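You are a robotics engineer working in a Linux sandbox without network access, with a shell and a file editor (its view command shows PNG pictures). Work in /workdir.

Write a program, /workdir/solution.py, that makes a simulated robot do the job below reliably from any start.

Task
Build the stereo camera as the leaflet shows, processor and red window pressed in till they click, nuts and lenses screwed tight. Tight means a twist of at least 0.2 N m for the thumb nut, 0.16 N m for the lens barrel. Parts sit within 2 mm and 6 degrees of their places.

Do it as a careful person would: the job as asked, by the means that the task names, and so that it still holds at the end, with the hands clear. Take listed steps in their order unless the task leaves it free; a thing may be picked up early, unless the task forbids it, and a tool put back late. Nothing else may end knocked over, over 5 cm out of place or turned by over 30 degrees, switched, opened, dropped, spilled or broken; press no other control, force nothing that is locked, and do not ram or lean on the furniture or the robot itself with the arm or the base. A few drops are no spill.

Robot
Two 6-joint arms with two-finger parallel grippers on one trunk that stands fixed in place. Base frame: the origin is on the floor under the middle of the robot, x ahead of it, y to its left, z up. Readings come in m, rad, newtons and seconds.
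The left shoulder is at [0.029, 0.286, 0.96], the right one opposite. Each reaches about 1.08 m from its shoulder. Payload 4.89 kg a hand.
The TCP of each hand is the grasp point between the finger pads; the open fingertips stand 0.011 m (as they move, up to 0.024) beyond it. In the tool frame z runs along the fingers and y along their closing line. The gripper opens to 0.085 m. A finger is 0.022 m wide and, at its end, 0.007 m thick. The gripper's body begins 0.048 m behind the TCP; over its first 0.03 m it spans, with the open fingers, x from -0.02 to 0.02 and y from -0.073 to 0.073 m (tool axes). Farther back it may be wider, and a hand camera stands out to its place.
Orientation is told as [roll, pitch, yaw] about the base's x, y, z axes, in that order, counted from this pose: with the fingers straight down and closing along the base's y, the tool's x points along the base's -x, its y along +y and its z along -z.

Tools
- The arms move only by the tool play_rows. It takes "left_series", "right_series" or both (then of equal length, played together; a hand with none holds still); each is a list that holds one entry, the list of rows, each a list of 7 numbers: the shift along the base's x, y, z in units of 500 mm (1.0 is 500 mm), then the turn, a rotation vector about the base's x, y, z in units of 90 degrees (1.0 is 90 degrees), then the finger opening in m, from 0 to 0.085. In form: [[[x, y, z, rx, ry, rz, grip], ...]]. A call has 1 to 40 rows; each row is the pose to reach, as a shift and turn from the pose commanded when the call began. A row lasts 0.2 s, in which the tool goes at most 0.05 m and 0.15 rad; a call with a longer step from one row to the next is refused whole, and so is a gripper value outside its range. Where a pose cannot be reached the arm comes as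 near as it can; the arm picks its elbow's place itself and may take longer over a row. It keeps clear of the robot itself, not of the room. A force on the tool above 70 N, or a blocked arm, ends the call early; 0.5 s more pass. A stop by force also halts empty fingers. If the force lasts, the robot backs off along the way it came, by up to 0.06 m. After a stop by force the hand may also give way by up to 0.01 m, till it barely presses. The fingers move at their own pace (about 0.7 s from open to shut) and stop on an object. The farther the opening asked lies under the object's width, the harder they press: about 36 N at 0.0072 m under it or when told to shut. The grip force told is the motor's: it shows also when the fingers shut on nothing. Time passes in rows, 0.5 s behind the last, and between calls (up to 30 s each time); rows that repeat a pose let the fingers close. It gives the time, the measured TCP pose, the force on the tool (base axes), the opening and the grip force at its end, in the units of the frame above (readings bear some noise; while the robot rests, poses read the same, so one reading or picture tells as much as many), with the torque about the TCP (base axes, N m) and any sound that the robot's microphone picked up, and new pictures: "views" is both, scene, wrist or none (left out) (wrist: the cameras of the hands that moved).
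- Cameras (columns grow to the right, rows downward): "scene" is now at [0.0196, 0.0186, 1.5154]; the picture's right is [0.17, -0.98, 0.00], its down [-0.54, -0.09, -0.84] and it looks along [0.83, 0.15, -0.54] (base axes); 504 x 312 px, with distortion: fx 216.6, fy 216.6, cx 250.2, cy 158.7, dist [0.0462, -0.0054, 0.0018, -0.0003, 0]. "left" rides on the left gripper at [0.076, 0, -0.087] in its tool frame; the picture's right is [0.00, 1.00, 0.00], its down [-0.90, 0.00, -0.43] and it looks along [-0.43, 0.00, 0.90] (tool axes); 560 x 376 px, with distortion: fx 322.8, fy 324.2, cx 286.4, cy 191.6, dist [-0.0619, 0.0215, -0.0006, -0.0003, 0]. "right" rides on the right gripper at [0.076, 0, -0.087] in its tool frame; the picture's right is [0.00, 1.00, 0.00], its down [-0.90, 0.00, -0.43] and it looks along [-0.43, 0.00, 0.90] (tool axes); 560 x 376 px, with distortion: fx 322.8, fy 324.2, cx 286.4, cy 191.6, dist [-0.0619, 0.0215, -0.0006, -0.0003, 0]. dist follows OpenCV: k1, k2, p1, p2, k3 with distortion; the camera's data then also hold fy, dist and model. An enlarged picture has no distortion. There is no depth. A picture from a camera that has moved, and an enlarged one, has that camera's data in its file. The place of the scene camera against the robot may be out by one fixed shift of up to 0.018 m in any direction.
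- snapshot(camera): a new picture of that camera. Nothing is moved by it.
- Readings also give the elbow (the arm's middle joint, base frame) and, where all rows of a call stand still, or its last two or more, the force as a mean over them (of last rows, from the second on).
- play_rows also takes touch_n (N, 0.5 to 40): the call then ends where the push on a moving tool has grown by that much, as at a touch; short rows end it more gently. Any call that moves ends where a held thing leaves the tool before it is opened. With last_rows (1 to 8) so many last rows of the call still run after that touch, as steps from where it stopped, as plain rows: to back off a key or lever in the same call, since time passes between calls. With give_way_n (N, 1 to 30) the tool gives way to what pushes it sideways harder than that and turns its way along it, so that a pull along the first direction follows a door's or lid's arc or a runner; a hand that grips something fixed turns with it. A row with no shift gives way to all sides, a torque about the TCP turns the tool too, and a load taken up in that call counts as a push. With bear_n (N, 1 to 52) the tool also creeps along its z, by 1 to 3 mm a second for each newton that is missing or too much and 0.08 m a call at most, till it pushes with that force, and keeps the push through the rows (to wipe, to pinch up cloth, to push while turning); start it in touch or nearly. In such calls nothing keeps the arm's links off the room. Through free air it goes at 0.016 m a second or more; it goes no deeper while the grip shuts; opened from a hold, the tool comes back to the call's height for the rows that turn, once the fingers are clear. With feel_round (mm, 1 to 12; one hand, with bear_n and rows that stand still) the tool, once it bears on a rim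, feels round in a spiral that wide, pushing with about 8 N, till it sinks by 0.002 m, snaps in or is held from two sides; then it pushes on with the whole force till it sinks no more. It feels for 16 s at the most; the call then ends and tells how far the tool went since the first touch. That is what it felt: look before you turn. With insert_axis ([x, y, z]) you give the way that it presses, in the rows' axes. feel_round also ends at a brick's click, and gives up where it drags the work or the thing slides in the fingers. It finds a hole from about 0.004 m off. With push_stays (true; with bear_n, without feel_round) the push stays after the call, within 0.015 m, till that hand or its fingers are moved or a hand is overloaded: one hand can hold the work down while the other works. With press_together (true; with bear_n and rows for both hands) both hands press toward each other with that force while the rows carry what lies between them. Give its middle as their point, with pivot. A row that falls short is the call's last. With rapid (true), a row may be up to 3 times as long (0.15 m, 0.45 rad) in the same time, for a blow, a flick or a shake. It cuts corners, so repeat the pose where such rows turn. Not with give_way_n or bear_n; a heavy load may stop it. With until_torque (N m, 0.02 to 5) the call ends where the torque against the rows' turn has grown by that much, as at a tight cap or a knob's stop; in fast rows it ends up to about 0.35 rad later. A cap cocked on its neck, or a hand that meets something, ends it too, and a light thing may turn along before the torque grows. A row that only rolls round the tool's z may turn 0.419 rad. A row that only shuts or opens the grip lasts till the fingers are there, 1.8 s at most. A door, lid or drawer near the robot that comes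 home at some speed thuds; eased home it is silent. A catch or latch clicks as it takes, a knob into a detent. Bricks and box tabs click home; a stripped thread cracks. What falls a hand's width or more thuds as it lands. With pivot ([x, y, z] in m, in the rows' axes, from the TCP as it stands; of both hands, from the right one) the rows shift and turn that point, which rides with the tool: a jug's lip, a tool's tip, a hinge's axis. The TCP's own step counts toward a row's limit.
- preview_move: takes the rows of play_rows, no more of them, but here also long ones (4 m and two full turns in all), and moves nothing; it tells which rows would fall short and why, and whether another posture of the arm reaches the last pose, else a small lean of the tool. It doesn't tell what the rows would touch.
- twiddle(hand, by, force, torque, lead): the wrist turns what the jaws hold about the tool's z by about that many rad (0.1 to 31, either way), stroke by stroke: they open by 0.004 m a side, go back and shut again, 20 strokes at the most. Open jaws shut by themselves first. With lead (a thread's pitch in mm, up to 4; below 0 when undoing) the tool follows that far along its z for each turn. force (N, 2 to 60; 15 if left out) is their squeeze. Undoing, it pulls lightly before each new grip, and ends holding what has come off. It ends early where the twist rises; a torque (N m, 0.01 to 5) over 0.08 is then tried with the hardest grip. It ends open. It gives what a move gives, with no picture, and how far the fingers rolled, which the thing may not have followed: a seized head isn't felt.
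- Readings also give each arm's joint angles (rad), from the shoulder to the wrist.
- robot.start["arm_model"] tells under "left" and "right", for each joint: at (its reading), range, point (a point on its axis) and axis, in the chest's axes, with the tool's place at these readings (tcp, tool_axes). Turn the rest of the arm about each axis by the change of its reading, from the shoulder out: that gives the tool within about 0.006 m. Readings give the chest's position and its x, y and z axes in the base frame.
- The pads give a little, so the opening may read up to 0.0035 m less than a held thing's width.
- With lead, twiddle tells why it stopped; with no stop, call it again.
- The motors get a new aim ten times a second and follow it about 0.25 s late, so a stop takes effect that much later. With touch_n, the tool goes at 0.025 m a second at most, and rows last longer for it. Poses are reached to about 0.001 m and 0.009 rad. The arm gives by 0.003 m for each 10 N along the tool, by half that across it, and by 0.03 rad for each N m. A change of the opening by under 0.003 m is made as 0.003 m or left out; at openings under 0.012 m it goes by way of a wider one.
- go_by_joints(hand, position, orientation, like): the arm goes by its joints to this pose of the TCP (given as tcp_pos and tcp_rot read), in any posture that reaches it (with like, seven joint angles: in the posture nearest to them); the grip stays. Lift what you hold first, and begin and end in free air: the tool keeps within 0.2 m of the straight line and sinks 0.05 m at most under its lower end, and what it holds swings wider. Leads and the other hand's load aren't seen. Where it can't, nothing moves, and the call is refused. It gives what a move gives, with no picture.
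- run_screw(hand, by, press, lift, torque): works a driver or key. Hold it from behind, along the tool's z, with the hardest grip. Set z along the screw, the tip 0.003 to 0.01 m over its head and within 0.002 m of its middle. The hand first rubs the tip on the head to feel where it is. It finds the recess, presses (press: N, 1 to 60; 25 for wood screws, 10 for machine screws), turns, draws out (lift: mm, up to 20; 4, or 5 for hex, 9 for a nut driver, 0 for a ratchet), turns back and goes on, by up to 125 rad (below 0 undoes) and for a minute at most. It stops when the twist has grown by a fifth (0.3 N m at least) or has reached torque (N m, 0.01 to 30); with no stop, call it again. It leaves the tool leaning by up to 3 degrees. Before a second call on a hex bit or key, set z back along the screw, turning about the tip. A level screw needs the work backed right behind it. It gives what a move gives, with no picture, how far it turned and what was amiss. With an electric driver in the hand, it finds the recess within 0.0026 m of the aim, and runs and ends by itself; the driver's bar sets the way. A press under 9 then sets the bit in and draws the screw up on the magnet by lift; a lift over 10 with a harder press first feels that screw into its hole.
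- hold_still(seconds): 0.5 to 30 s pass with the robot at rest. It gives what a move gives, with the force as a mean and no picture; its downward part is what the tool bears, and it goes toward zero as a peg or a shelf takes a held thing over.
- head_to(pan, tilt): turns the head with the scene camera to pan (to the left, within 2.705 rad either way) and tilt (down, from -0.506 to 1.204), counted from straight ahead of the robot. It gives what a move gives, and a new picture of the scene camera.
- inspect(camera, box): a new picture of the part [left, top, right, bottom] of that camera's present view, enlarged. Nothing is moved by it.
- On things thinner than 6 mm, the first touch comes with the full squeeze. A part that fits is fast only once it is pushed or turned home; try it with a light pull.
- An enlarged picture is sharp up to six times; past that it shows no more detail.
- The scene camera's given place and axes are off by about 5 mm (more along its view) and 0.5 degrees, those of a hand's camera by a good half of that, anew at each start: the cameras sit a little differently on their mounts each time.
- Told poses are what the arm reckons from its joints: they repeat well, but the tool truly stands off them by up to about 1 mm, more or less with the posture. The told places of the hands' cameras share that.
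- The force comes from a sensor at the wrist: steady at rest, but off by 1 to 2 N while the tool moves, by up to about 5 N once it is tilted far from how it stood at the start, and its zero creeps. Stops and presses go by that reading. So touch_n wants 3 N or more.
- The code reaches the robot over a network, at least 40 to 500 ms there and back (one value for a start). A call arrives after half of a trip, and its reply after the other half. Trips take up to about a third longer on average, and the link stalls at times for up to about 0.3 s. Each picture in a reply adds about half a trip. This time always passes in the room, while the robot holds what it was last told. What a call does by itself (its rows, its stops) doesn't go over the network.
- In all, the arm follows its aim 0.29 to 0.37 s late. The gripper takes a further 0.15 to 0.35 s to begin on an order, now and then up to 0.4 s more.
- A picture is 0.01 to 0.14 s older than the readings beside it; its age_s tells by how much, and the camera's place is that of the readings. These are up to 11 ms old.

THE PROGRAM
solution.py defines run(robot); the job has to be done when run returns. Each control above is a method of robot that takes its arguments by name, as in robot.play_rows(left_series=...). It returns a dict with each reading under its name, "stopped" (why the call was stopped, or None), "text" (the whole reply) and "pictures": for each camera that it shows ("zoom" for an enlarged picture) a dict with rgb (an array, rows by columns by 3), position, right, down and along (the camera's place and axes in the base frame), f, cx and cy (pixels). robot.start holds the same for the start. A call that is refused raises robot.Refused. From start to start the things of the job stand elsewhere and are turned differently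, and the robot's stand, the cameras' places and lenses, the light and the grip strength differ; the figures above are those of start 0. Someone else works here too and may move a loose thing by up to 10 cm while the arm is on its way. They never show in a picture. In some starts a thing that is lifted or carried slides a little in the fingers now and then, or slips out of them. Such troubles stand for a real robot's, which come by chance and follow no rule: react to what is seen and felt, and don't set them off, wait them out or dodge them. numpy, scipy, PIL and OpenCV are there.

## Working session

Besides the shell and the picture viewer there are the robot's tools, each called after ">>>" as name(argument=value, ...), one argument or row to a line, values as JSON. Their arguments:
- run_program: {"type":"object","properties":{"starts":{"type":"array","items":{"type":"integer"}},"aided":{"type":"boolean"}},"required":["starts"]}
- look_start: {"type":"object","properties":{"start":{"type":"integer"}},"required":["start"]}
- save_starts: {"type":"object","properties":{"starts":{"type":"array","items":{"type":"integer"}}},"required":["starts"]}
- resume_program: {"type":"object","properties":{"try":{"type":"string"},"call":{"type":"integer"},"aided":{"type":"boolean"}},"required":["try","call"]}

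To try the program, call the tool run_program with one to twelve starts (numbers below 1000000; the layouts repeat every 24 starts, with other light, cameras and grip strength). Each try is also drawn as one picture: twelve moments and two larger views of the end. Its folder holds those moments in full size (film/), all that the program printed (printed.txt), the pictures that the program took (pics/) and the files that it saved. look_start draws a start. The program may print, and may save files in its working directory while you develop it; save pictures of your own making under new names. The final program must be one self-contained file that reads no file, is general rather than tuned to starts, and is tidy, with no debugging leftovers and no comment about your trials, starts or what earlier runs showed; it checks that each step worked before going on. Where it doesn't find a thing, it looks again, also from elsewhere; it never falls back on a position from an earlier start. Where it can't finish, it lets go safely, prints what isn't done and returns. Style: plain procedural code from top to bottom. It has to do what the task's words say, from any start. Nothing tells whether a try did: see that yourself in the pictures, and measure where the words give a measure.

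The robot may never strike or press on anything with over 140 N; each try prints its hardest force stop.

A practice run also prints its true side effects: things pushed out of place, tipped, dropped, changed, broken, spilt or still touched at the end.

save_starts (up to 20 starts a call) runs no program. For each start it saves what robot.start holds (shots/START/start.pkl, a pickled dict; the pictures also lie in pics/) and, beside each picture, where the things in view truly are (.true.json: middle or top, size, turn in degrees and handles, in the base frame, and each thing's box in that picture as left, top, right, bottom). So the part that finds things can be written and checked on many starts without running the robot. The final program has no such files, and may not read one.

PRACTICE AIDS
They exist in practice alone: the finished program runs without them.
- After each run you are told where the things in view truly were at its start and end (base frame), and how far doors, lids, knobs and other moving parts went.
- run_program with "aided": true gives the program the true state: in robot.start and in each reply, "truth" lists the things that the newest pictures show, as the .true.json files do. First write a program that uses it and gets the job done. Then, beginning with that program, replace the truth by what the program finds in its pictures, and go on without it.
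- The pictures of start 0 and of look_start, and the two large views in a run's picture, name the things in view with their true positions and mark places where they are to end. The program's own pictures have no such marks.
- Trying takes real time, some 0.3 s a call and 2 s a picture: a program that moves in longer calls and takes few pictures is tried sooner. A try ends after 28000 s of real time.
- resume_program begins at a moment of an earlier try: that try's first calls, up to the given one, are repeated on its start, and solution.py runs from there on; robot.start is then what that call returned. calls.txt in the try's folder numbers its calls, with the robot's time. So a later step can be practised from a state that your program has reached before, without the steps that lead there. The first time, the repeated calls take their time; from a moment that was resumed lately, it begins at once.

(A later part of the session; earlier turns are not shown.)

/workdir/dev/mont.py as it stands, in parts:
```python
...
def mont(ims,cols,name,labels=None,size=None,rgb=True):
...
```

View /workdir/pics/m1.png

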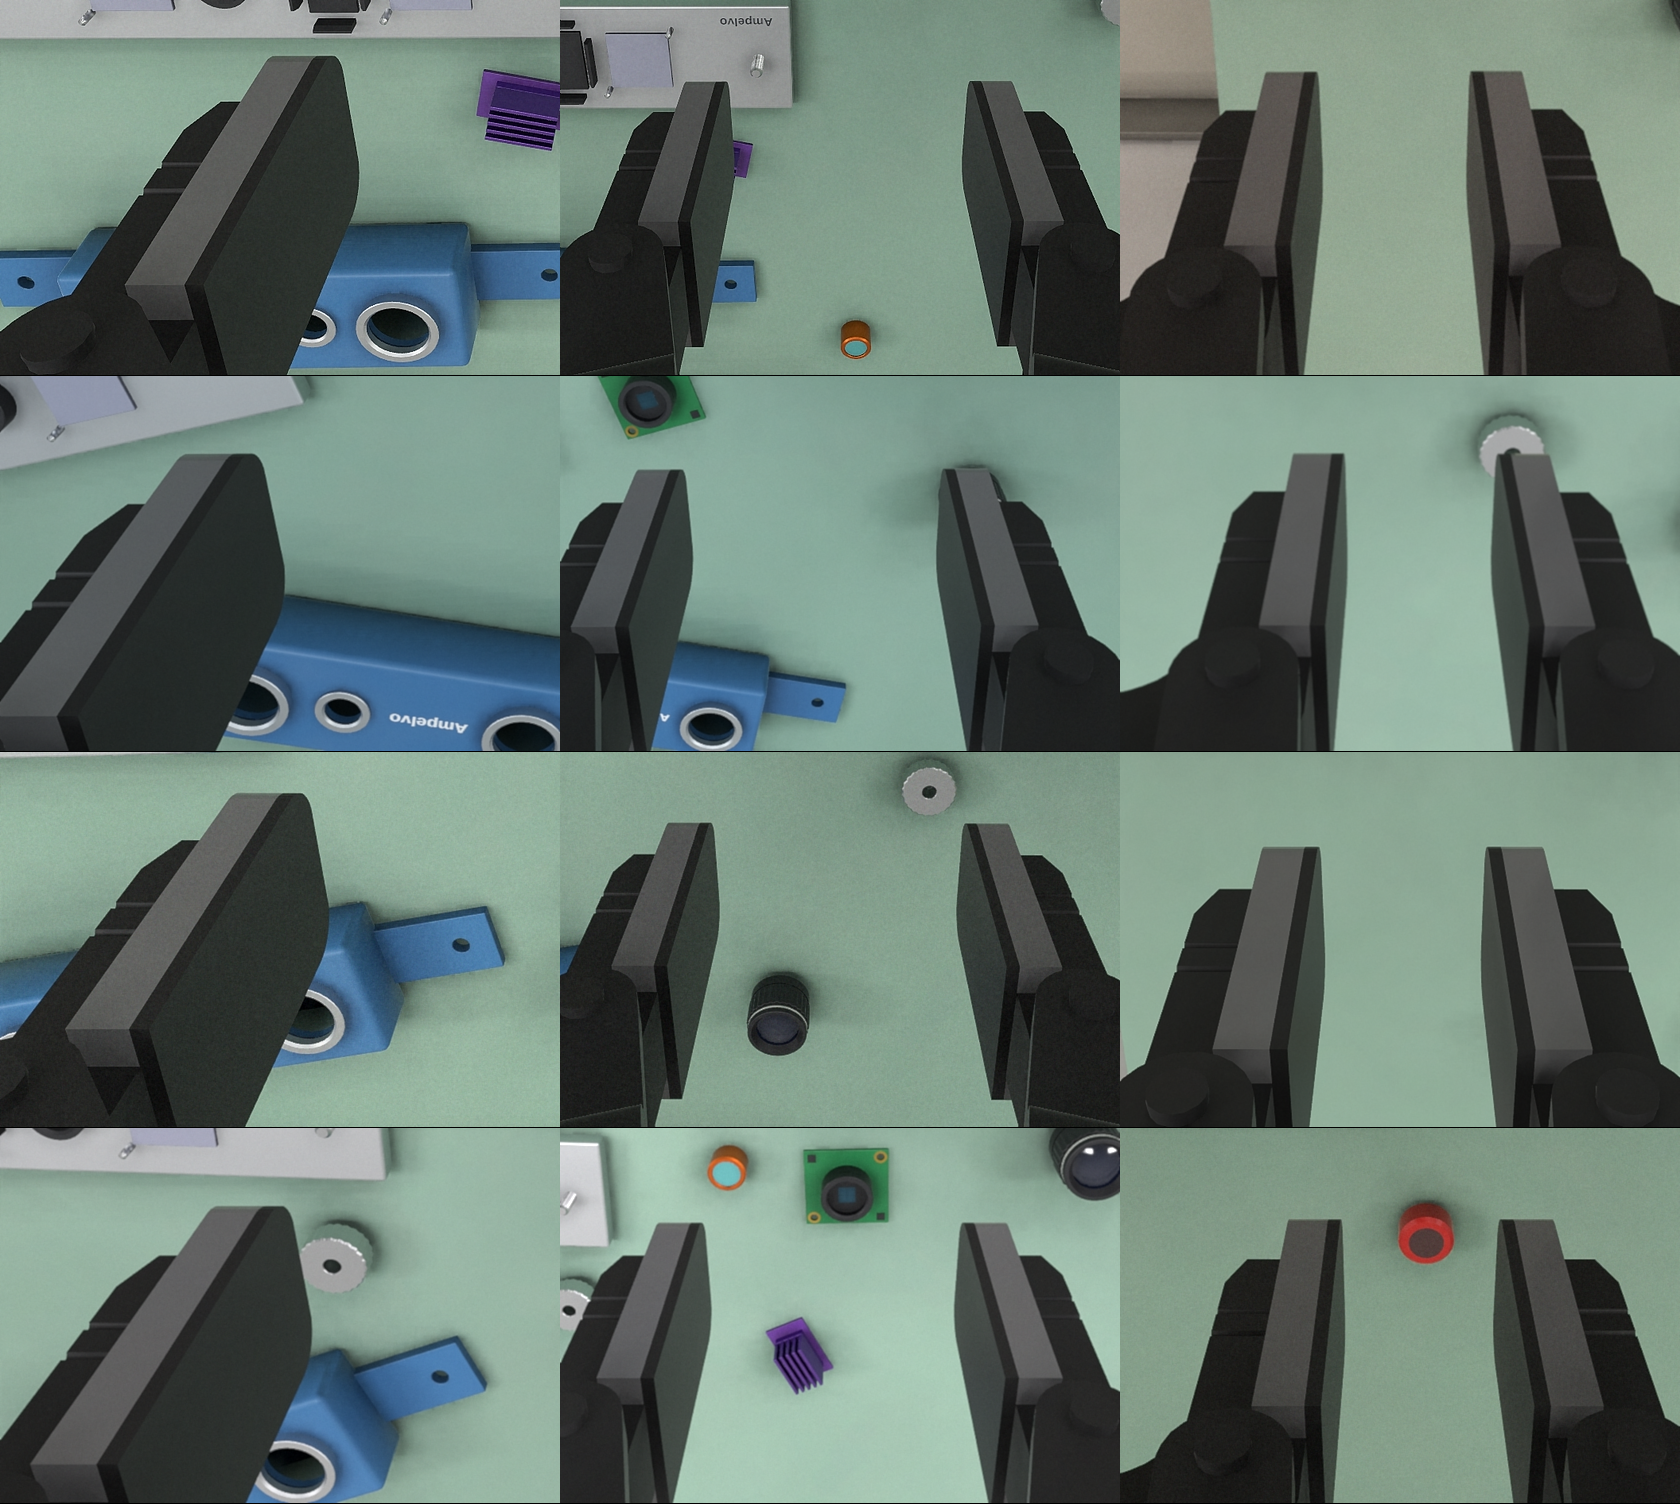

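```bash
mkdir -p /workdir/src; cd /workdir; cat > dev/core.py <<'E'
import numpy as np, cv2
from scipy.ndimage import gaussian_filter1d
from scipy.spatial.transform import Rotation
X, Y, Z = np.eye(3)
def frame(shift=(0, 0, 0), turn=(0, 0, 0)):
    T = np.eye(4)
    T[:3, :3] = Rotation.from_rotvec(turn).as_matrix()
    T[:3, 3] = shift
    return T
inv=np.linalg.inv
def carry(T, points):
    return np.asarray(points, float) @ T[:3, :3].T + T[:3, 3]
def twist(T):
    return np.r_[T[:3, 3], Rotation.from_matrix(T[:3, :3]).as_rotvec()]
def make_view(pic):
    img = pic["rgb"].astype(np.float32)
    f, cx, cy = pic["f"], pic["cx"], pic["cy"]
    if "dist" in pic:
        lens = np.array([[f, 0, cx], [0, pic["fy"], cy], [0, 0, 1]])
        ideal = np.array([[f, 0, cx], [0, f, cy], [0, 0, 1]])
        img = cv2.undistort(img, lens, np.array(pic["dist"], float), None, ideal)
    pose = np.eye(4)
    pose[:3, :3] = Rotation.from_matrix(np.column_stack([pic["right"], pic["down"], pic["along"]])).as_matrix()
    pose[:3, 3] = np.array(pic["position"]) * 1000
    return {"img": cv2.GaussianBlur(img, (0, 0), 0.8), "pose": pose, "f": f, "centre": np.array([cx, cy])}
def project(view, points):
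    q = carry(inv(view["pose"]), points)
    depth = np.maximum(q[..., 2], 1.0)
    return view["centre"] + view["f"] * q[..., :2] / depth[..., None], depth
def ring(r, z, tint, at=(0, 0), facing=0, hole=False, n=None):
    n = n or int(np.clip(5 * r, 20, 60))
    a = (np.arange(n) + 0.5) * 2 * np.pi / n
    radial = np.column_stack([np.cos(a), np.sin(a), np.zeros(n)])
    out = -radial if hole else radial
    return np.stack([radial * r + [*at, z], np.cross(Z, radial), out, facing * out, np.tile(tint, (n, 1))], 1)
def line(a, b, out, tint, facing=0, step=1.5, n=None):
    a, b, out = (np.array(v, float) for v in (a, b, out))
    length = np.linalg.norm(b - a)
    n = n or max(2, round(length / step))
    points = a + (b - a) * ((np.arange(n) + 0.5) / n)[:, None]
    return np.stack([points, *(np.tile(v, (n, 1)) for v in ((b - a) / length, out, facing * out, tint))], 1)
def rectangle(sx, sy, z, tint, at=(0, 0), facing=0, step=1.5, trim=1.0, n=None):
    middle = np.array([*at, z], float)
    sides = [(s * X, Y, sx, sy) for s in (1, -1)] + [(s * Y, X, sy, sx) for s in (1, -1)]
    return np.concatenate([line(middle + out * a / 2 - along * (b / 2 - trim), middle + out * a / 2 + along * (b / 2 - trim), out, tint, facing, step, n)
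                           for out, along, a, b in sides])
def sight(edges,T,view):
    eye = carry(inv(T), view["pose"][:3, 3])
    P=edges[:,0]
    at, depth = project(view, carry(T, P))
    along = project(view, carry(T, P + 0.1 * edges[:, 1]))[0] - at
    out = project(view, carry(T, P + 0.1 * edges[:, 2]))[0] - at
    normal = along[:, ::-1] * [1, -1]
    normal /= np.linalg.norm(normal, axis=1, keepdims=True) + 1e-12
    normal *= np.sign(np.sum(normal * out, 1))[:, None]
    ray=eye-P; ray/=np.linalg.norm(ray,axis=1,keepdims=True)
    fac=np.sum(edges[:, 3] * ray, 1)
    ok = (fac > 0.03)|(np.abs(edges[:,3]).sum(1)==0)
    size = view["img"].shape[1::-1]
    ok &= np.all((at > 4) & (at < np.array(size) - 5), 1)
    return ok, at, normal, depth
def match(edges,T,view,reach,floor=3.0):
    ok,at,normal,depth=sight(edges,T,view)
    idx=np.flatnonzero(ok)
    if len(idx)==0: return idx,at[idx],normal[idx],np.zeros(0)
    at,normal,depth=at[idx],normal[idx],depth[idx]
    px=view['f']/np.median(depth)
    n=int(reach*px*2)+5
    steps=np.arange(-n,n+1)*0.5
    xy=(at[:,None]+steps[None,:,None]*normal[:,None]).astype(np.float32)
    prof=cv2.remap(view['img'],xy[...,0],xy[...,1],cv2.INTER_LINEAR,borderMode=cv2.BORDER_REPLICATE)
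    val=np.einsum('nsc,nc->ns',prof,edges[idx,4])
    g=-gaussian_filter1d(val,2.0,axis=1,order=1,mode='nearest')*8
    peak=(g[:,1:-1]>=g[:,:-2])&(g[:,1:-1]>g[:,2:])
    sc=np.where(peak,g[:,1:-1],0)*np.exp(-0.5*(steps[1:-1]/(reach*px*0.8+1))**2)
    k=sc.argmax(1)+1; i=np.arange(len(k))
    a,b,c=g[i,k-1],g[i,k],g[i,k+1]
    off=steps[k]+0.5*0.5*(a-c)/np.minimum(a-2*b+c,-1e-9)
    good=sc.max(1)>floor
    return idx[good],(at+off[:,None]*normal)[good],normal[good],b[good]
def draw(view,edges,T,found=None,gamma=0.7,scale=2):
    im=(255*(np.clip(view['img'],0,255)/255)**gamma).astype(np.uint8)
    im=cv2.resize(im,None,fx=scale,fy=scale,interpolation=cv2.INTER_CUBIC)
    ok,at,normal,depth=sight(edges,T,view)
    for p in at[ok]: cv2.circle(im,tuple(((p+0.5)*scale*16-8).astype(int)),20,(255,255,0),-1,cv2.LINE_AA,4)
    if found is not None:
        for p in found: cv2.circle(im,tuple(((p+0.5)*scale*16-8).astype(int)),16,(255,0,0),-1,cv2.LINE_AA,4)
    return im
DARK=np.array([-1,-1,-1])/3; LIGHT=-DARK
E
cat > dev/g_plate.py <<'E'
import sys; sys.path.insert(0,'dev')
from core import *; from mont import mont
import pickle
from scipy.optimize import least_squares
VIOLET=np.array([-0.3,-0.9,1.0]); GREY=np.array([1.2,-1.4,0.5])
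G0=dict(ring_x=17.,ring_r=10.2,ring_in=7.3,ring_h=6.,ring_h2=5.,sock_x=-18.,sock_a=17.5,sock_b=31.,sock_h=1.,pad_x=55.,pad=29.,pad_h=1.,L=258.,W=55.,z_e=-0.3,
        wall_a=13.4,wall_b=21.4,wall_h=6.5)
def model(g):
    e=[ring(g['ring_r'],g['ring_h'],DARK,(g['ring_x'],0),-1,n=48),ring(g['ring_r'],0,DARK,(g['ring_x'],0),1,n=48),
       ring(g['ring_in'],0,DARK,(g['ring_x'],0),1,True,n=40),ring(g['ring_in'],g['ring_h2'],DARK,(g['ring_x'],0),-1,True,n=40),
       rectangle(g['sock_a'],g['sock_b'],g['sock_h'],DARK,(g['sock_x'],0),-1,n=10),rectangle(g['sock_a'],g['sock_b'],0,DARK,(g['sock_x'],0),1,n=10)]
    for s in (1,-1):
        e+=[rectangle(g['pad'],g['pad'],g['pad_h'],VIOLET,(s*g['pad_x'],0),-1,n=10,trim=3),rectangle(g['pad'],g['pad'],0,DARK,(s*g['pad_x'],0),1,n=10,trim=3)]
        for z,fa in ((0,1),(g['wall_h'],-1)):
            e+=[line((g['sock_x']+s*g['wall_a'],-10,z),(g['sock_x']+s*g['wall_a'],10,z),s*X,DARK,fa,n=8),line((g['sock_x']-5,s*g['wall_b'],z),(g['sock_x']+5,s*g['wall_b'],z),s*Y,DARK,fa,n=6)]
    e+=[rectangle(g['L'],g['W'],g['z_e'],GREY,n=30,trim=3)]
    return np.concatenate(e)
sets=[]
for st in (3,5,6,8):
    L=pickle.load(open(f'runs/007_start{st}/log.pkl','rb'))
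    for h in ('left','right'):
        ls=[l for l in L if l['name']=='plate' and l['hand']==h]
        if not ls: continue
        t=[t for t in ls[0]['truth'] if t['name']=='back plate'][0]
        T=frame([t['centre'][0]*1000,t['centre'][1]*1000,748],Z*np.radians(t['yaw']))
        views=[make_view(l['zoom']) for l in ls]
        if st==3:
            L5=pickle.load(open('runs/005_start3/log.pkl','rb'))
            views+=[make_view(l['zoom']) for l in L5[:10]]
        sets.append(dict(st=st,h=h,T=T,views=views,x=np.zeros(12)))
keys=list(G0); gv=np.array([G0[k] for k in keys])
def posed(s,x):
    M=frame(x[:3],x[3:6]/1000); T=s['T']@frame(x[6:9],x[9:]/1000)
    return T,[dict(v,pose=v['pose']@M) for v in s['views']]
def resid(s,x,E,ms):
    T,vs=posed(s,x); out=[]
    for v,(idx,tg,nr,_) in zip(vs,ms):
        at,d=project(v,carry(T,E[idx,0])); out.append(np.sum((at-tg)*nr,1)*d/v['f'])
    return np.concatenate(out)
if __name__=='__main__':
  for it,reach in enumerate((5,4,3,2,1.5,1.5,1,1,0.7,0.6)):
    E=model(dict(zip(keys,gv)))
    for s in sets:
        T,vs=posed(s,s['x']); s['ms']=[match(E,T,v,reach) for v in vs]
        s['x']=least_squares(lambda x:resid(s,x,E,s['ms']),s['x'],loss='cauchy',f_scale=reach/5).x
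    if it>=2:
        def fun(p):
            E=model(dict(zip(keys,p[:len(keys)])))
            return np.concatenate([resid(s,p[len(keys)+12*i:][:12],E,s['ms']) for i,s in enumerate(sets)])
        r=least_squares(fun,np.r_[gv,np.concatenate([s['x'] for s in sets])],loss='cauchy',f_scale=reach/5,max_nfev=6)
        gv=r.x[:len(keys)]
        for i,s in enumerate(sets): s['x']=r.x[len(keys)+12*i:][:12]
        print(reach,np.median(abs(r.fun)),dict(zip(keys,gv.round(2).tolist())),flush=True)
  for s in sets: print(s['st'],s['h'],s['x'].round(2))
  pickle.dump({(s['st'],s['h']):s['x'] for s in sets},open('dev/handeye.pkl','wb'))
  E=model(dict(zip(keys,gv))); s=sets[0]; T,vs=posed(s,s['x'])
  mont([draw(vs[i],E,T,s['ms'][i][1]) for i in (0,2,4,11)],2,'m1',size=(1120,750))
E
time python3 dev/g_plate.py
```

```text
3 0.20329808611609107 {'ring_x': 17.44, 'ring_r': 10.33, 'ring_in': 6.97, 'ring_h': 6.18, 'ring_h2': 5.15, 'sock_x': -18.54, 'sock_a': 17.54, 'sock_b': 31.04, 'sock_h': 1.07, 'pad_x': 54.4, 'pad': 29.21, 'pad_h': 0.94, 'L': 257.98, 'W': 55.05, 'z_e': -0.51, 'wall_a': 13.24, 'wall_b': 21.19, 'wall_h': 6.38}
2 0.13759739763318438 {'ring_x': 17.56, 'ring_r': 10.36, 'ring_in': 6.98, 'ring_h': 6.33, 'ring_h2': 5.32, 'sock_x': -18.64, 'sock_a': 17.6, 'sock_b': 31.14, 'sock_h': 1.11, 'pad_x': 53.84, 'pad': 29.55, 'pad_h': 0.92, 'L': 257.95, 'W': 55.22, 'z_e': -0.71, 'wall_a': 13.33, 'wall_b': 21.16, 'wall_h': 6.32}
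1.5 0.09225377866945017 {'ring_x': 17.9, 'ring_r': 10.42, 'ring_in': 7.31, 'ring_h': 7.01, 'ring_h2': 7.05, 'sock_x': -18.86, 'sock_a': 17.93, 'sock_b': 31.8, 'sock_h': 1.15, 'pad_x': 54.67, 'pad': 30.14, 'pad_h': 0.88, 'L': 253.05, 'W': 56.66, 'z_e': -1.26, 'wall_a': 13.61, 'wall_b': 21.54, 'wall_h': 6.21}
1.5 0.08324236127453724 {'ring_x': 18.01, 'ring_r': 10.48, 'ring_in': 7.4, 'ring_h': 7.13, 'ring_h2': 6.84, 'sock_x': -19.01, 'sock_a': 18.04, 'sock_b': 32.02, 'sock_h': 1.19, 'pad_x': 55.03, 'pad': 30.29, 'pad_h': 1.01, 'L': 256.56, 'W': 57.0, 'z_e': -1.09, 'wall_a': 13.7, 'wall_b': 21.7, 'wall_h': 6.28}
1 0.08191184787082194 {'ring_x': 18.0, 'ring_r': 10.48, 'ring_in': 7.41, 'ring_h': 7.15, 'ring_h2': 6.87, 'sock_x': -19.01, 'sock_a': 18.04, 'sock_b': 32.01, 'sock_h': 1.2, 'pad_x': 55.02, 'pad': 30.27, 'pad_h': 1.04, 'L': 257.64, 'W': 57.0, 'z_e': -1.07, 'wall_a': 13.69, 'wall_b': 21.69, 'wall_h': 6.29}
1 0.08105688479953259 {'ring_x': 18.01, 'ring_r': 10.48, 'ring_in': 7.42, 'ring_h': 7.16, 'ring_h2': 6.88, 'sock_x': -19.01, 'sock_a': 18.04, 'sock_b': 32.02, 'sock_h': 1.22, 'pad_x': 55.04, 'pad': 30.28, 'pad_h': 1.06, 'L': 257.67, 'W': 57.03, 'z_e': -1.06, 'wall_a': 13.69, 'wall_b': 21.7, 'wall_h': 6.32}
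0.7 0.07914083486946241 {'ring_x': 18.01, 'ring_r': 10.48, 'ring_in': 7.43, 'ring_h': 7.18, 'ring_h2': 6.92, 'sock_x': -19.01, 'sock_a': 18.03, 'sock_b': 32.02, 'sock_h': 1.24, 'pad_x': 55.04, 'pad': 30.27, 'pad_h': 1.08, 'L': 257.67, 'W': 57.04, 'z_e': -1.05, 'wall_a': 13.69, 'wall_b': 21.69, 'wall_h': 6.34}
0.6 0.07824839824671306 {'ring_x': 18.01, 'ring_r': 10.47, 'ring_in': 7.43, 'ring_h': 7.2, 'ring_h2': 6.93, 'sock_x': -19.01, 'sock_a': 18.03, 'sock_b': 32.02, 'sock_h': 1.25, 'pad_x': 55.04, 'pad': 30.27, 'pad_h': 1.09, 'L': 257.67, 'W': 57.04, 'z_e': -1.04, 'wall_a': 13.69, 'wall_b': 21.69, 'wall_h': 6.36}
3 left [ -1.06   0.93 -11.17  -1.     0.48   0.05   0.64   0.89   2.74   4.02
  -1.93   0.64]
5 left [ 4.05  0.2   0.17  0.01  4.25  0.65 -0.56  0.12  2.96 -8.    1.31 -6.14]
5 right [ -2.42   2.18  -4.3    5.68  -0.17   1.24  -0.13  -0.12   1.42  -6.02
   0.34 -10.5 ]
6 left [-0.05  3.99 -3.25  4.98  3.17 -9.96  0.51  0.33  2.99  7.76 -1.4   6.08]
6 right [-0.39  0.3   7.19  0.07  0.57 -1.67 -0.26  0.56  2.53  9.64 -0.17  1.18]
8 left [ 1.05 -0.74  0.55  0.76  2.47  0.99 -0.75  0.83  2.05 -7.02 -0.35 -4.77]
8 right [-2.99 -0.09  0.73  0.37  3.74 -5.71 -0.73  0.65  2.   -1.56  0.64  1.88]
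real	0m55.036s
user	1m1.107s
sys	0m10.541s
```

View /workdir/pics/m1.png

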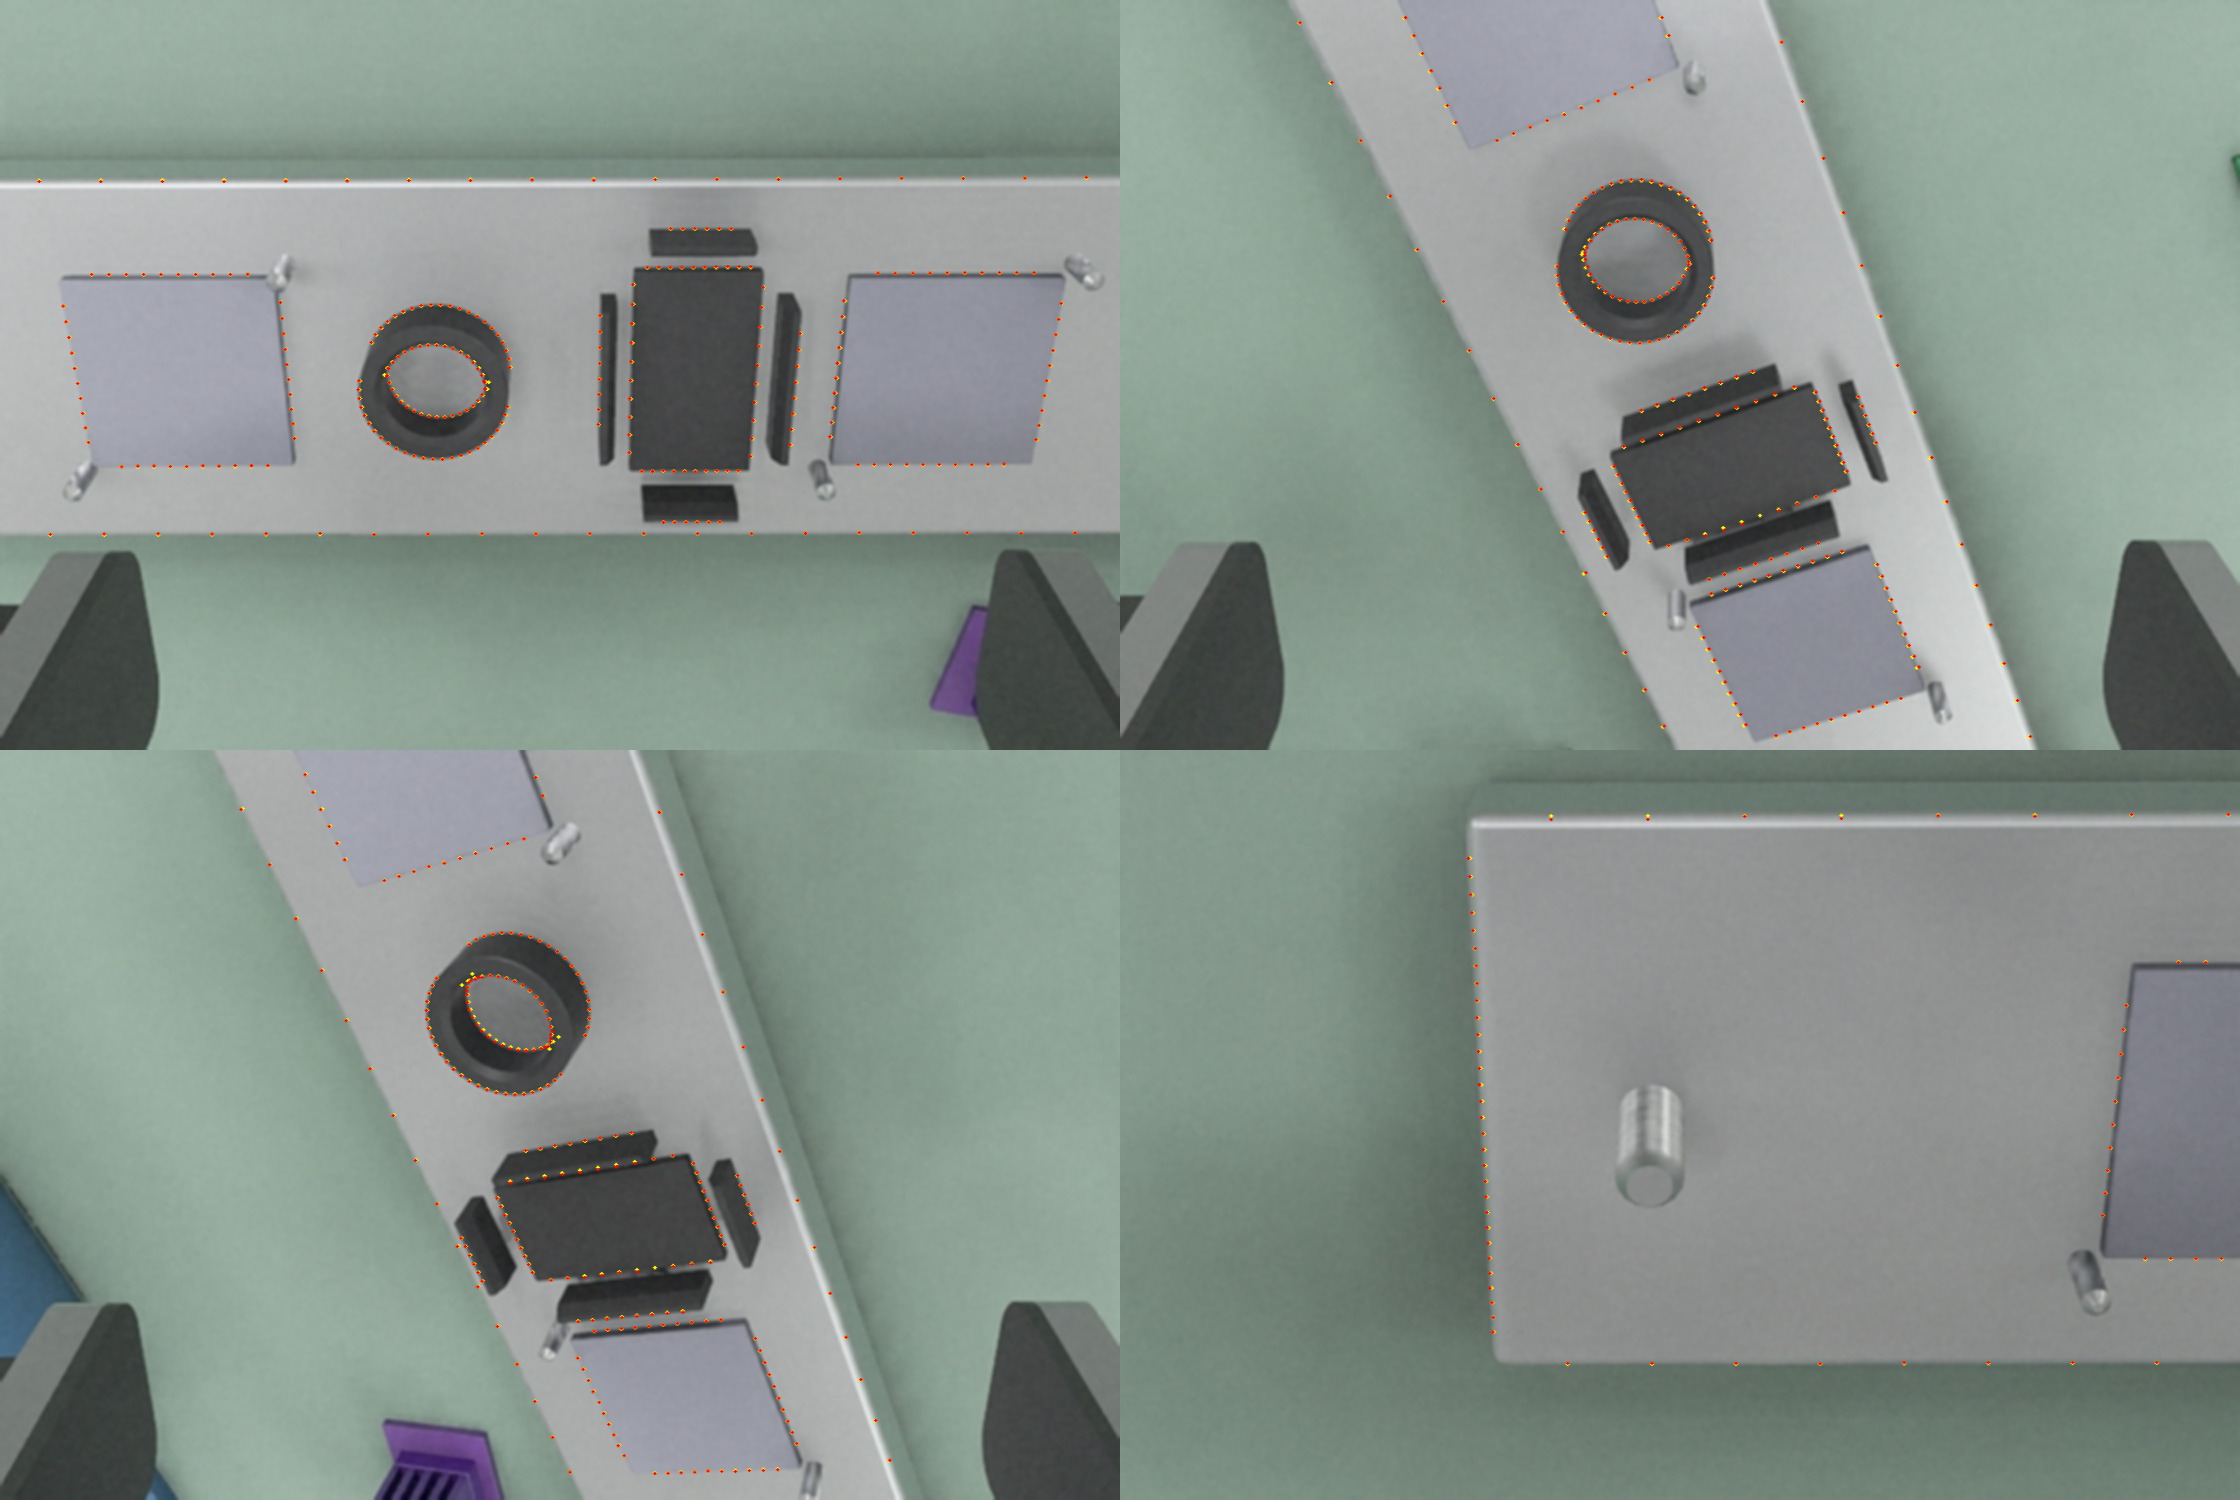

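```bash
cd /workdir; cat > dev/g_plate2.py <<'E'
import sys; sys.path.insert(0,'dev')
from g_plate import *
g={'ring_x': 18.0, 'ring_r': 10.48, 'ring_in': 7.43, 'ring_h': 7.2, 'ring_h2': 6.93, 'sock_x': -19.0, 'sock_a': 18.03, 'sock_b': 32.02, 'sock_h': 1.25, 'pad_x': 55.0, 'pad': 30.27, 'pad_h': 1.09, 'L': 257.67, 'W': 57.04, 'z_e': -1.04, 'wall_a': 13.69, 'wall_b': 21.69, 'wall_h': 6.36}
HE=pickle.load(open('dev/handeye.pkl','rb'))
E=model(g)
np.set_printoptions(suppress=True,linewidth=200,precision=2)
for s in sets:
    s['x']=HE[(s['st'],s['h'])]
    T,vs=posed(s,s['x']); ms=[match(E,T,v,0.6) for v in vs]
    print(s['st'],s['h'])
    # per view pose in base frame
    for v,(idx,tg,nr,_) in list(zip(vs,ms))[:11]:
        def f(x):
            T2=frame(T[:3,3]+x[:3],x[3:]/1000)@frame(turn=twist(T)[3:])
            at,d=project(v,carry(T2,E[idx,0])); return np.sum((at-tg)*nr,1)*d/v['f']
        r=least_squares(f,np.zeros(6),loss='cauchy',f_scale=0.1)
        if s['st'] in (5,): print('    ',r.x,np.median(abs(r.fun)).round(3))
    def fun(p,useF,useB):
        M=frame(p[:3],p[3:6]/1000); T=s['T']@frame(p[6:9],p[9:12]/1000); out=[]
        for v,(idx,tg,nr,_) in zip(s['views'],ms):
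            tcp=carry(v['pose'],[0,31,111])
            B=frame(tcp)@frame(turn=p[13:16]/1000*useB)@frame(-tcp)
            v2=dict(v,pose=B@v['pose']@M,f=v['f']*(1+useF*p[12]/100))
            at,d=project(v2,carry(T,E[idx,0])); out.append(np.sum((at-tg)*nr,1)*d/v['f'])
        return np.concatenate(out+[p[12:]*0.001])
    for useF,useB in ((0,0),(1,0),(0,1)):
        r=least_squares(fun,np.r_[s['x'],0,0,0,0],loss='cauchy',f_scale=0.12,args=(useF,useB),max_nfev=15)
        print('  ',useF,useB,r.x,np.median(abs(r.fun)).round(4))
E
time python3 dev/g_plate2.py
```

```text
3 left
   0 0 [ -1.06   0.97 -11.09  -0.78   0.52   0.03   0.64   0.89   2.74   3.33  -1.96   0.62   0.     0.     0.     0.  ] 0.0832
   1 0 [-1.07  0.97 -9.51 -0.83  0.57  0.09  0.64  0.89  2.77  3.53 -2.05  0.55 -0.87  0.    0.    0.  ] 0.0805
   0 1 [ -0.9    0.21 -10.93  -4.7   -0.25   4.47   0.72   0.5    2.65  -0.76  -2.08   0.66  -0.    -1.37   5.81   4.22] 0.0702
5 left
     [-0.15  0.04  0.23 -3.57  4.7  -1.35] 0.026
     [-0.03  0.09  0.28 -4.66  6.01 -1.85] 0.034
     [ 0.07 -0.03 -0.07 -1.69  2.8   0.07] 0.03
     [-0.1   0.   -0.3   2.79 -1.46 -1.21] 0.032
     [ 0.03  0.06 -0.01  0.24 -2.09  0.82] 0.031
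     [-0.28  0.05  0.38 -3.    2.3  -3.19] 0.041
     [-0.11 -0.01 -0.02 -0.37  1.02 -2.21] 0.026
     [ 0.14 -0.07 -0.08 -0.12  2.67 -0.79] 0.041
     [0.04 0.03 0.14 1.94 2.14 0.46] 0.034
     [-0.13 -0.05 -0.29 -3.02  2.2  -0.91] 0.039
     [-0.13 -0.05 -0.15 -5.75  5.33 -2.91] 0.035
   0 0 [ 4.03  0.22  0.26  0.13  4.36  0.57 -0.56  0.12  2.96 -7.44  1.39 -6.05  0.    0.    0.    0.  ] 0.0732
   1 0 [ 3.9   0.18  2.08 -0.11  5.12  0.43 -0.56  0.12  2.99 -7.66  1.48 -5.87 -1.04  0.    0.    0.  ] 0.0701
   0 1 [ 3.55 -0.47  0.49 -3.71  7.11  2.44 -0.85  0.67  2.86  0.03  4.8  -9.44 -0.   -5.5   6.2  -1.79] 0.0596
5 right
     [-0.1   0.15  0.18  0.69  3.13  0.53] 0.044
     [-0.05 -0.04  0.28 -1.43  5.71  0.13] 0.049
     [ 0.04  0.08 -0.14  0.16  8.45  2.21] 0.035
     [-0.05  0.06 -0.33  0.75  3.04 -1.08] 0.038
     [ 0.1  -0.02 -0.22  4.06 -0.98  3.93] 0.049
     [-0.23 -0.02  0.29  1.15  0.94 -0.24] 0.055
     [-0.05 -0.08 -0.03  0.55 -3.1  -0.65] 0.044
     [-0.13 -0.04 -0.07 -0.64  1.09 -1.21] 0.043
     [-0.13 -0.03  0.   -2.03 -0.3   3.1 ] 0.039
     [ 0.19  0.11 -0.13 -1.98  3.35 -0.59] 0.042
     [-0.11  0.06  0.19 -2.36  3.35 -1.48] 0.052
   0 0 [ -2.41   2.21  -4.21   5.81  -0.24   1.26  -0.13  -0.12   1.42  -5.41   0.35 -10.51   0.     0.     0.     0.  ] 0.0797
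   1 0 [ -2.39   2.16  -3.09   5.58  -0.35   0.84  -0.12  -0.11   1.45  -5.61   0.43 -10.09  -0.61   0.     0.     0.  ] 0.0779
   0 1 [-2.55  1.71 -4.04  3.13  0.54 -3.81  0.28  0.14  1.33 -2.26 -3.28  1.21  0.    3.75  4.56  6.49] 0.0672
6 left
   0 0 [ -0.06   4.01  -3.15   5.1    3.26 -10.23   0.51   0.34   2.99   7.15  -1.5    6.36   0.     0.     0.     0.  ] 0.0962
   1 0 [ -0.24   3.91  -0.81   4.56   4.24 -11.64   0.52   0.32   3.04   7.76  -1.8    7.93  -1.28   0.     0.     0.  ] 0.0919
   0 1 [ 0.31  3.04 -2.95 -0.3   0.9  -4.77  0.68 -0.18  2.92  2.13 -1.08 -7.88 -0.   -1.27  7.29 -8.59] 0.0696
6 right
   0 0 [-0.39  0.33  7.29  0.23  0.55 -1.61 -0.26  0.57  2.53  9.02 -0.23  1.1   0.    0.    0.    0.  ] 0.0649
   1 0 [-0.41  0.28  7.99 -0.01  0.66 -1.83 -0.27  0.57  2.53  9.28 -0.22  1.37 -0.39  0.    0.    0.  ] 0.0643
   0 1 [-0.03 -0.03  7.44 -1.81 -1.51 -2.46 -0.49  0.33  2.45  6.54  2.85  1.33 -0.    3.08  3.26 -0.35] 0.0599
8 left
   0 0 [ 1.01 -0.7   0.65  1.01  2.69  0.6  -0.75  0.83  2.05 -6.6  -0.27 -4.31  0.    0.    0.    0.  ] 0.0838
   1 0 [ 0.99 -0.74  1.57  0.75  2.8   0.23 -0.76  0.83  2.06 -7.01 -0.13 -3.93 -0.51  0.    0.    0.  ] 0.0826
   0 1 [  0.89   0.24   0.37   6.12   3.36   0.64  -0.7    0.32   2.19 -12.08  -0.82   3.61   0.     0.07  -6.93   7.71] 0.0693
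8 right
   0 0 [-2.97 -0.05  0.82  0.56  3.68 -5.56 -0.73  0.65  2.01 -0.94  0.63  1.75  0.    0.    0.    0.  ] 0.0751
   1 0 [-2.99 -0.08  1.4   0.39  3.79 -5.81 -0.73  0.65  2.01 -1.07  0.68  2.05 -0.32  0.    0.    0.  ] 0.0756
   0 1 [-2.76  0.08  0.78  1.23  2.45 -3.65 -0.73  0.59  2.02 -1.75  0.24 -2.09 -0.    0.15 -0.85 -1.6 ] 0.0744
real	0m12.794s
user	0m18.806s
sys	0m1.491s
```

```bash
cd /workdir; cat > dev/g_finger.py <<'E'
import sys; sys.path.insert(0,'dev')
from core import *; from mont import mont
import pickle
from scipy.optimize import least_squares
np.set_printoptions(suppress=True,linewidth=200,precision=2)
HE=pickle.load(open('dev/handeye.pkl','rb'))
G0=dict(x1=11.,x2=-11.,t0=0.,t1=1.5,t2=6.5,zs=-2.5,zb=-7.,tip85=11.1,tip60=19.1,tip40=22.7,tip20=24.4,back=-37.5)
def model(g,w):
    tip=g['tip%d'%(5*round(w/5))]; a=w/2; e=[]
    for s in (1,-1):
        e+=[line((g['x1'],s*(a+g['t1']),tip-36),(g['x1'],s*(a+g['t1']),tip-8),-s*Y,LIGHT,n=18),
            line((g['x1'],s*(a+g['t2']),tip-33),(g['x1'],s*(a+g['t2']),tip-13),s*Y,LIGHT,n=12),
            line((g['x2'],s*(a+g['t0']),tip-36),(g['x2'],s*(a+g['t0']),tip-8),-s*Y,DARK,n=18),
            line((-4,s*(a+g['t0']),tip),(4,s*(a+g['t0']),tip),-s*Y,DARK,n=6),
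            line((9.5,s*(a+0.8),tip+g['zs']),(9.5,s*(a+5.8),tip+g['zs']),Z,DARK,n=8),
            line((7,s*(a+7.5),tip+g['zb']),(7,s*(a+9.5),tip+g['zb']),Z,DARK,n=4),
            line((g['x1'],s*(a+2.2),tip+g['back']),(g['x1'],s*(a+5.8),tip+g['back']),-Z,LIGHT,n=5)]
    return np.concatenate(e)
sets=[]
for st in (3,5,6,8):
    L=pickle.load(open(f'runs/007_start{st}/log.pkl','rb'))
    for h in ('left','right'):
        if (st,h) not in HE: continue
        x=HE[(st,h)]; M=frame(x[:3],x[3:6]/1000)
        vs=[]
        for l in L:
            if l['name']=='finger' and l['hand']==h:
                v=make_view(l['zoom']); T=np.eye(4); T[:3,:3]=l['pose'][1]; T[:3,3]=l['pose'][0]*1000
                v['pose']=inv(T)@v['pose']; v['w']=l['open']*1000
                vs.append(v)
        if st==3: print([twist(v['pose']) for v in vs])
        nom=frame(np.mean([twist(v['pose'])[:3] for v in vs],0),Rotation.from_matrix([v['pose'][:3,:3] for v in vs]).mean().as_rotvec())
        print(st,h,twist(nom)[:3],nom[:3,2]*100,[v['w'] for v in vs])
        for v in vs: v['pose']=nom@M
        sets.append(dict(st=st,h=h,views=vs,x=np.zeros(6)))
keys=list(G0); gv=np.array([G0[k] for k in keys]); I=np.eye(4)
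def resid(s,g,x):
    T=frame(x[:3],x[3:]/1000); out=[]
    for v,(idx,tg,nr,_) in zip(s['views'],s['ms']):
        at,d=project(v,carry(T,model(g,v['w'])[idx,0])); out.append(np.sum((at-tg)*nr,1)*d/v['f'])
    return np.concatenate(out)
for it,reach in enumerate((2,1.5,1,1,0.7,0.5,0.5)):
    g=dict(zip(keys,gv))
    for s in sets: s['ms']=[match(model(g,v['w']),frame(s['x'][:3],s['x'][3:]/1000),v,reach) for v in s['views']]
    def fun(p):
        g=dict(zip(keys,p)); xs=p[len(keys):].reshape(-1,6)
        return np.concatenate([resid(s,g,x) for s,x in zip(sets,xs)]+[(xs*[.3,.3,.3,.03,.03,.03]).ravel()*0.3,xs.mean(0)*[3,3,3,.3,.3,.3]])
    r=least_squares(fun,np.r_[gv,np.concatenate([s['x'] for s in sets])],loss='soft_l1',f_scale=reach/8,max_nfev=8)
    gv=r.x[:len(keys)]
    for i,s in enumerate(sets): s['x']=r.x[len(keys)+6*i:][:6]
    print(reach,np.median(abs(r.fun)).round(3),dict(zip(keys,gv.round(2).tolist())),flush=True)
g=dict(zip(keys,gv))
for s in sets:
    print(s['st'],s['h'],s['x'])
    for sel in ((0,1),(2,),(3,),(4,),(0,1,4)):
        s2=dict(views=[s['views'][i] for i in sel],ms=[s['ms'][i] for i in sel])
        r=least_squares(lambda x:resid(s2,g,x),s['x'],loss='cauchy',f_scale=0.05); print('     ',sel,r.x,np.median(abs(r.fun)).round(3))
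s=sets[1]
mont([draw(s['views'][i],model(g,s['views'][i]['w']),frame(s['x'][:3],s['x'][3:]/1000),s['ms'][i][1]) for i in (0,2,3,4)],2,'m1',size=(840,564))
E
time python3 dev/g_finger.py
```

```text
[array([ 75.03,  -0.8 , -84.35,  -0.35,  -0.35,   1.54]), array([ 75.03,  -0.8 , -84.45,  -0.35,  -0.35,   1.54]), array([ 75.03,  -0.7 , -84.15,  -0.35,  -0.35,   1.54]), array([ 75.03,  -0.7 , -84.15,  -0.35,  -0.35,   1.54]), array([ 75.03,  -0.7 , -84.15,  -0.35,  -0.35,   1.54])]
3 left [ 75.03  -0.74 -84.25] [-43.06  -0.11  90.25] [85.1, 85.1, 60.3, 40.300000000000004, 20.400000000000002]
5 left [ 76.62   0.58 -86.48] [-43.26   0.03  90.16] [85.3, 85.3, 60.3, 40.5, 20.400000000000002]
5 right [ 76.67  -0.04 -86.59] [-43.21   0.02  90.18] [85.3, 85.3, 60.3, 40.5, 20.0]
6 left [ 76.48  -0.54 -86.44] [-43.22   0.04  90.18] [85.1, 85.1, 60.400000000000006, 40.5, 20.299999999999997]
6 right [ 76.12  -0.22 -86.6 ] [-43.2    0.07  90.19] [85.1, 85.1, 60.0, 40.099999999999994, 19.900000000000002]
8 left [ 76.61  -0.26 -86.68] [-43.09   0.02  90.24] [85.1, 85.1, 60.400000000000006, 40.300000000000004, 20.5]
8 right [ 76.46  -0.08 -86.19] [-43.15   0.1   90.21] [85.1, 85.1, 60.400000000000006, 40.300000000000004, 20.1]
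2 0.075 {'x1': 10.87, 'x2': -11.2, 't0': 0.07, 't1': 1.57, 't2': 6.62, 'zs': -1.67, 'zb': -6.63, 'tip85': 11.22, 'tip60': 19.26, 'tip40': 22.81, 'tip20': 24.36, 'back': -37.91}
1.5 0.05 {'x1': 10.98, 'x2': -10.94, 't0': -0.01, 't1': 1.55, 't2': 6.59, 'zs': -1.19, 'zb': -6.08, 'tip85': 10.79, 'tip60': 18.81, 'tip40': 22.35, 'tip20': 23.88, 'back': -37.44}
1 0.043 {'x1': 11.0, 'x2': -10.9, 't0': -0.01, 't1': 1.55, 't2': 6.59, 'zs': -1.17, 'zb': -6.21, 'tip85': 10.74, 'tip60': 18.79, 'tip40': 22.36, 'tip20': 23.94, 'back': -37.41}
1 0.043 {'x1': 11.02, 'x2': -10.88, 't0': -0.01, 't1': 1.55, 't2': 6.59, 'zs': -1.13, 'zb': -6.21, 'tip85': 10.74, 'tip60': 18.8, 'tip40': 22.37, 'tip20': 23.96, 'back': -37.42}
0.7 0.038 {'x1': 10.98, 'x2': -10.92, 't0': -0.02, 't1': 1.54, 't2': 6.59, 'zs': -1.2, 'zb': -6.36, 'tip85': 10.72, 'tip60': 18.78, 'tip40': 22.36, 'tip20': 23.99, 'back': -37.41}
0.5 0.036 {'x1': 10.89, 'x2': -11.0, 't0': -0.02, 't1': 1.54, 't2': 6.58, 'zs': -1.34, 'zb': -6.55, 'tip85': 10.7, 'tip60': 18.76, 'tip40': 22.35, 'tip20': 23.99, 'back': -37.4}
0.5 0.035 {'x1': 10.9, 'x2': -10.99, 't0': -0.02, 't1': 1.54, 't2': 6.58, 'zs': -1.32, 'zb': -6.54, 'tip85': 10.7, 'tip60': 18.76, 'tip40': 22.35, 'tip20': 23.99, 'back': -37.4}
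3 left [ 0.02 -0.69 -0.26  0.83  1.25 -0.78]
      (0, 1) [ 0.08 -0.66 -0.36  0.63 -0.15 -0.83] 0.011
      (2,) [-0.01 -0.71 -0.19  1.14  2.15 -0.58] 0.012
      (3,) [-0.   -0.69 -0.23  0.76  2.11 -0.87] 0.012
      (4,) [-0.26 -0.67  0.16  0.79  4.7  -0.65] 0.018
      (0, 1, 4) [ 0.07 -0.67 -0.33  0.54  0.35 -0.94] 0.029
5 left [ 0.19  0.85 -0.35  2.28 -1.54 -0.42]
      (0, 1) [ 0.17  0.88 -0.37  2.06 -3.24 -0.24] 0.007
      (2,) [ 0.27  0.82 -0.49  2.43 -2.62 -0.29] 0.017
      (3,) [ 0.01  0.83 -0.13  2.4   0.21 -0.29] 0.014
      (4,) [ 0.17  0.85 -0.32  2.3  -0.75 -0.54] 0.005
      (0, 1, 4) [ 0.19  0.86 -0.35  2.04 -1.79 -0.74] 0.008
5 right [ 0.25 -0.03  0.04 -1.3  -0.16  4.77]
      (0, 1) [ 0.23  0.01  0.05 -1.54 -1.38  5.08] 0.007
      (2,) [ 0.33 -0.06 -0.09 -0.99 -0.75  5.02] 0.025
      (3,) [-0.02 -0.02  0.41 -1.13  2.43  5.06] 0.013
      (4,) [ 1.07 -0.06 -1.15 -0.58 -7.23  6.38] 0.029
      (0, 1, 4) [ 0.26  0.03  0.03 -1.14 -0.45  5.68] 0.03
6 left [ 0.01 -0.45 -0.26  0.28  0.43 -7.62]
      (0, 1) [ 0.11 -0.42 -0.43  0.03 -1.18 -7.78] 0.01
      (2,) [-0.06 -0.48 -0.14  0.63  1.68 -7.37] 0.011
      (3,) [-0.23 -0.46  0.1   0.42  4.08 -7.76] 0.015
      (4,) [ 0.12 -0.45 -0.41  0.11 -0.53 -7.92] 0.014
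      (0, 1, 4) [ 0.11 -0.44 -0.42 -0.14 -0.72 -8.21] 0.013
6 right [ 0.12 -0.31 -0.39 -2.17 -3.72 -3.15]
      (0, 1) [-0.03 -0.27 -0.19 -2.36 -4.84 -3.08] 0.01
      (2,) [ 0.18 -0.33 -0.49 -2.14 -5.93 -3.28] 0.02
      (3,) [ 0.16 -0.31 -0.46 -2.3  -5.31 -3.32] 0.014
      (4,) [  0.9   -0.31  -1.43  -1.92 -12.86  -2.63] 0.026
      (0, 1, 4) [-0.01 -0.24 -0.21 -1.83 -3.6  -2.27] 0.032
8 left [ 0.89 -0.33  0.42 -1.18 -7.08  0.95]
      (0, 1) [ 0.93 -0.3   0.34 -1.47 -8.94  0.88] 0.011
      (2,) [ 0.8  -0.35  0.53 -1.28 -5.44  0.66] 0.019
      (3,) [ 0.95 -0.33  0.33 -1.26 -7.19  1.08] 0.015
      (4,) [ 0.54 -0.32  0.91 -1.47 -2.72  0.93] 0.014
      (0, 1, 4) [ 0.92 -0.29  0.36 -1.12 -8.4   1.33] 0.036
8 right [ 0.23  0.05  0.8  -0.82 -1.53 -5.75]
      (0, 1) [ 0.27  0.07  0.75 -0.9  -3.26 -5.76] 0.01
      (2,) [ 0.09  0.04  0.98 -0.55 -0.06 -5.52] 0.012
      (3,) [ 0.2   0.05  0.84 -0.85 -0.45 -5.76] 0.005
      (4,) [ 0.74  0.04  0.09 -1.07 -5.56 -6.22] 0.026
      (0, 1, 4) [ 0.29  0.08  0.73 -0.63 -2.13 -5.4 ] 0.027
real	1m19.970s
user	1m23.108s
sys	0m0.305s
```

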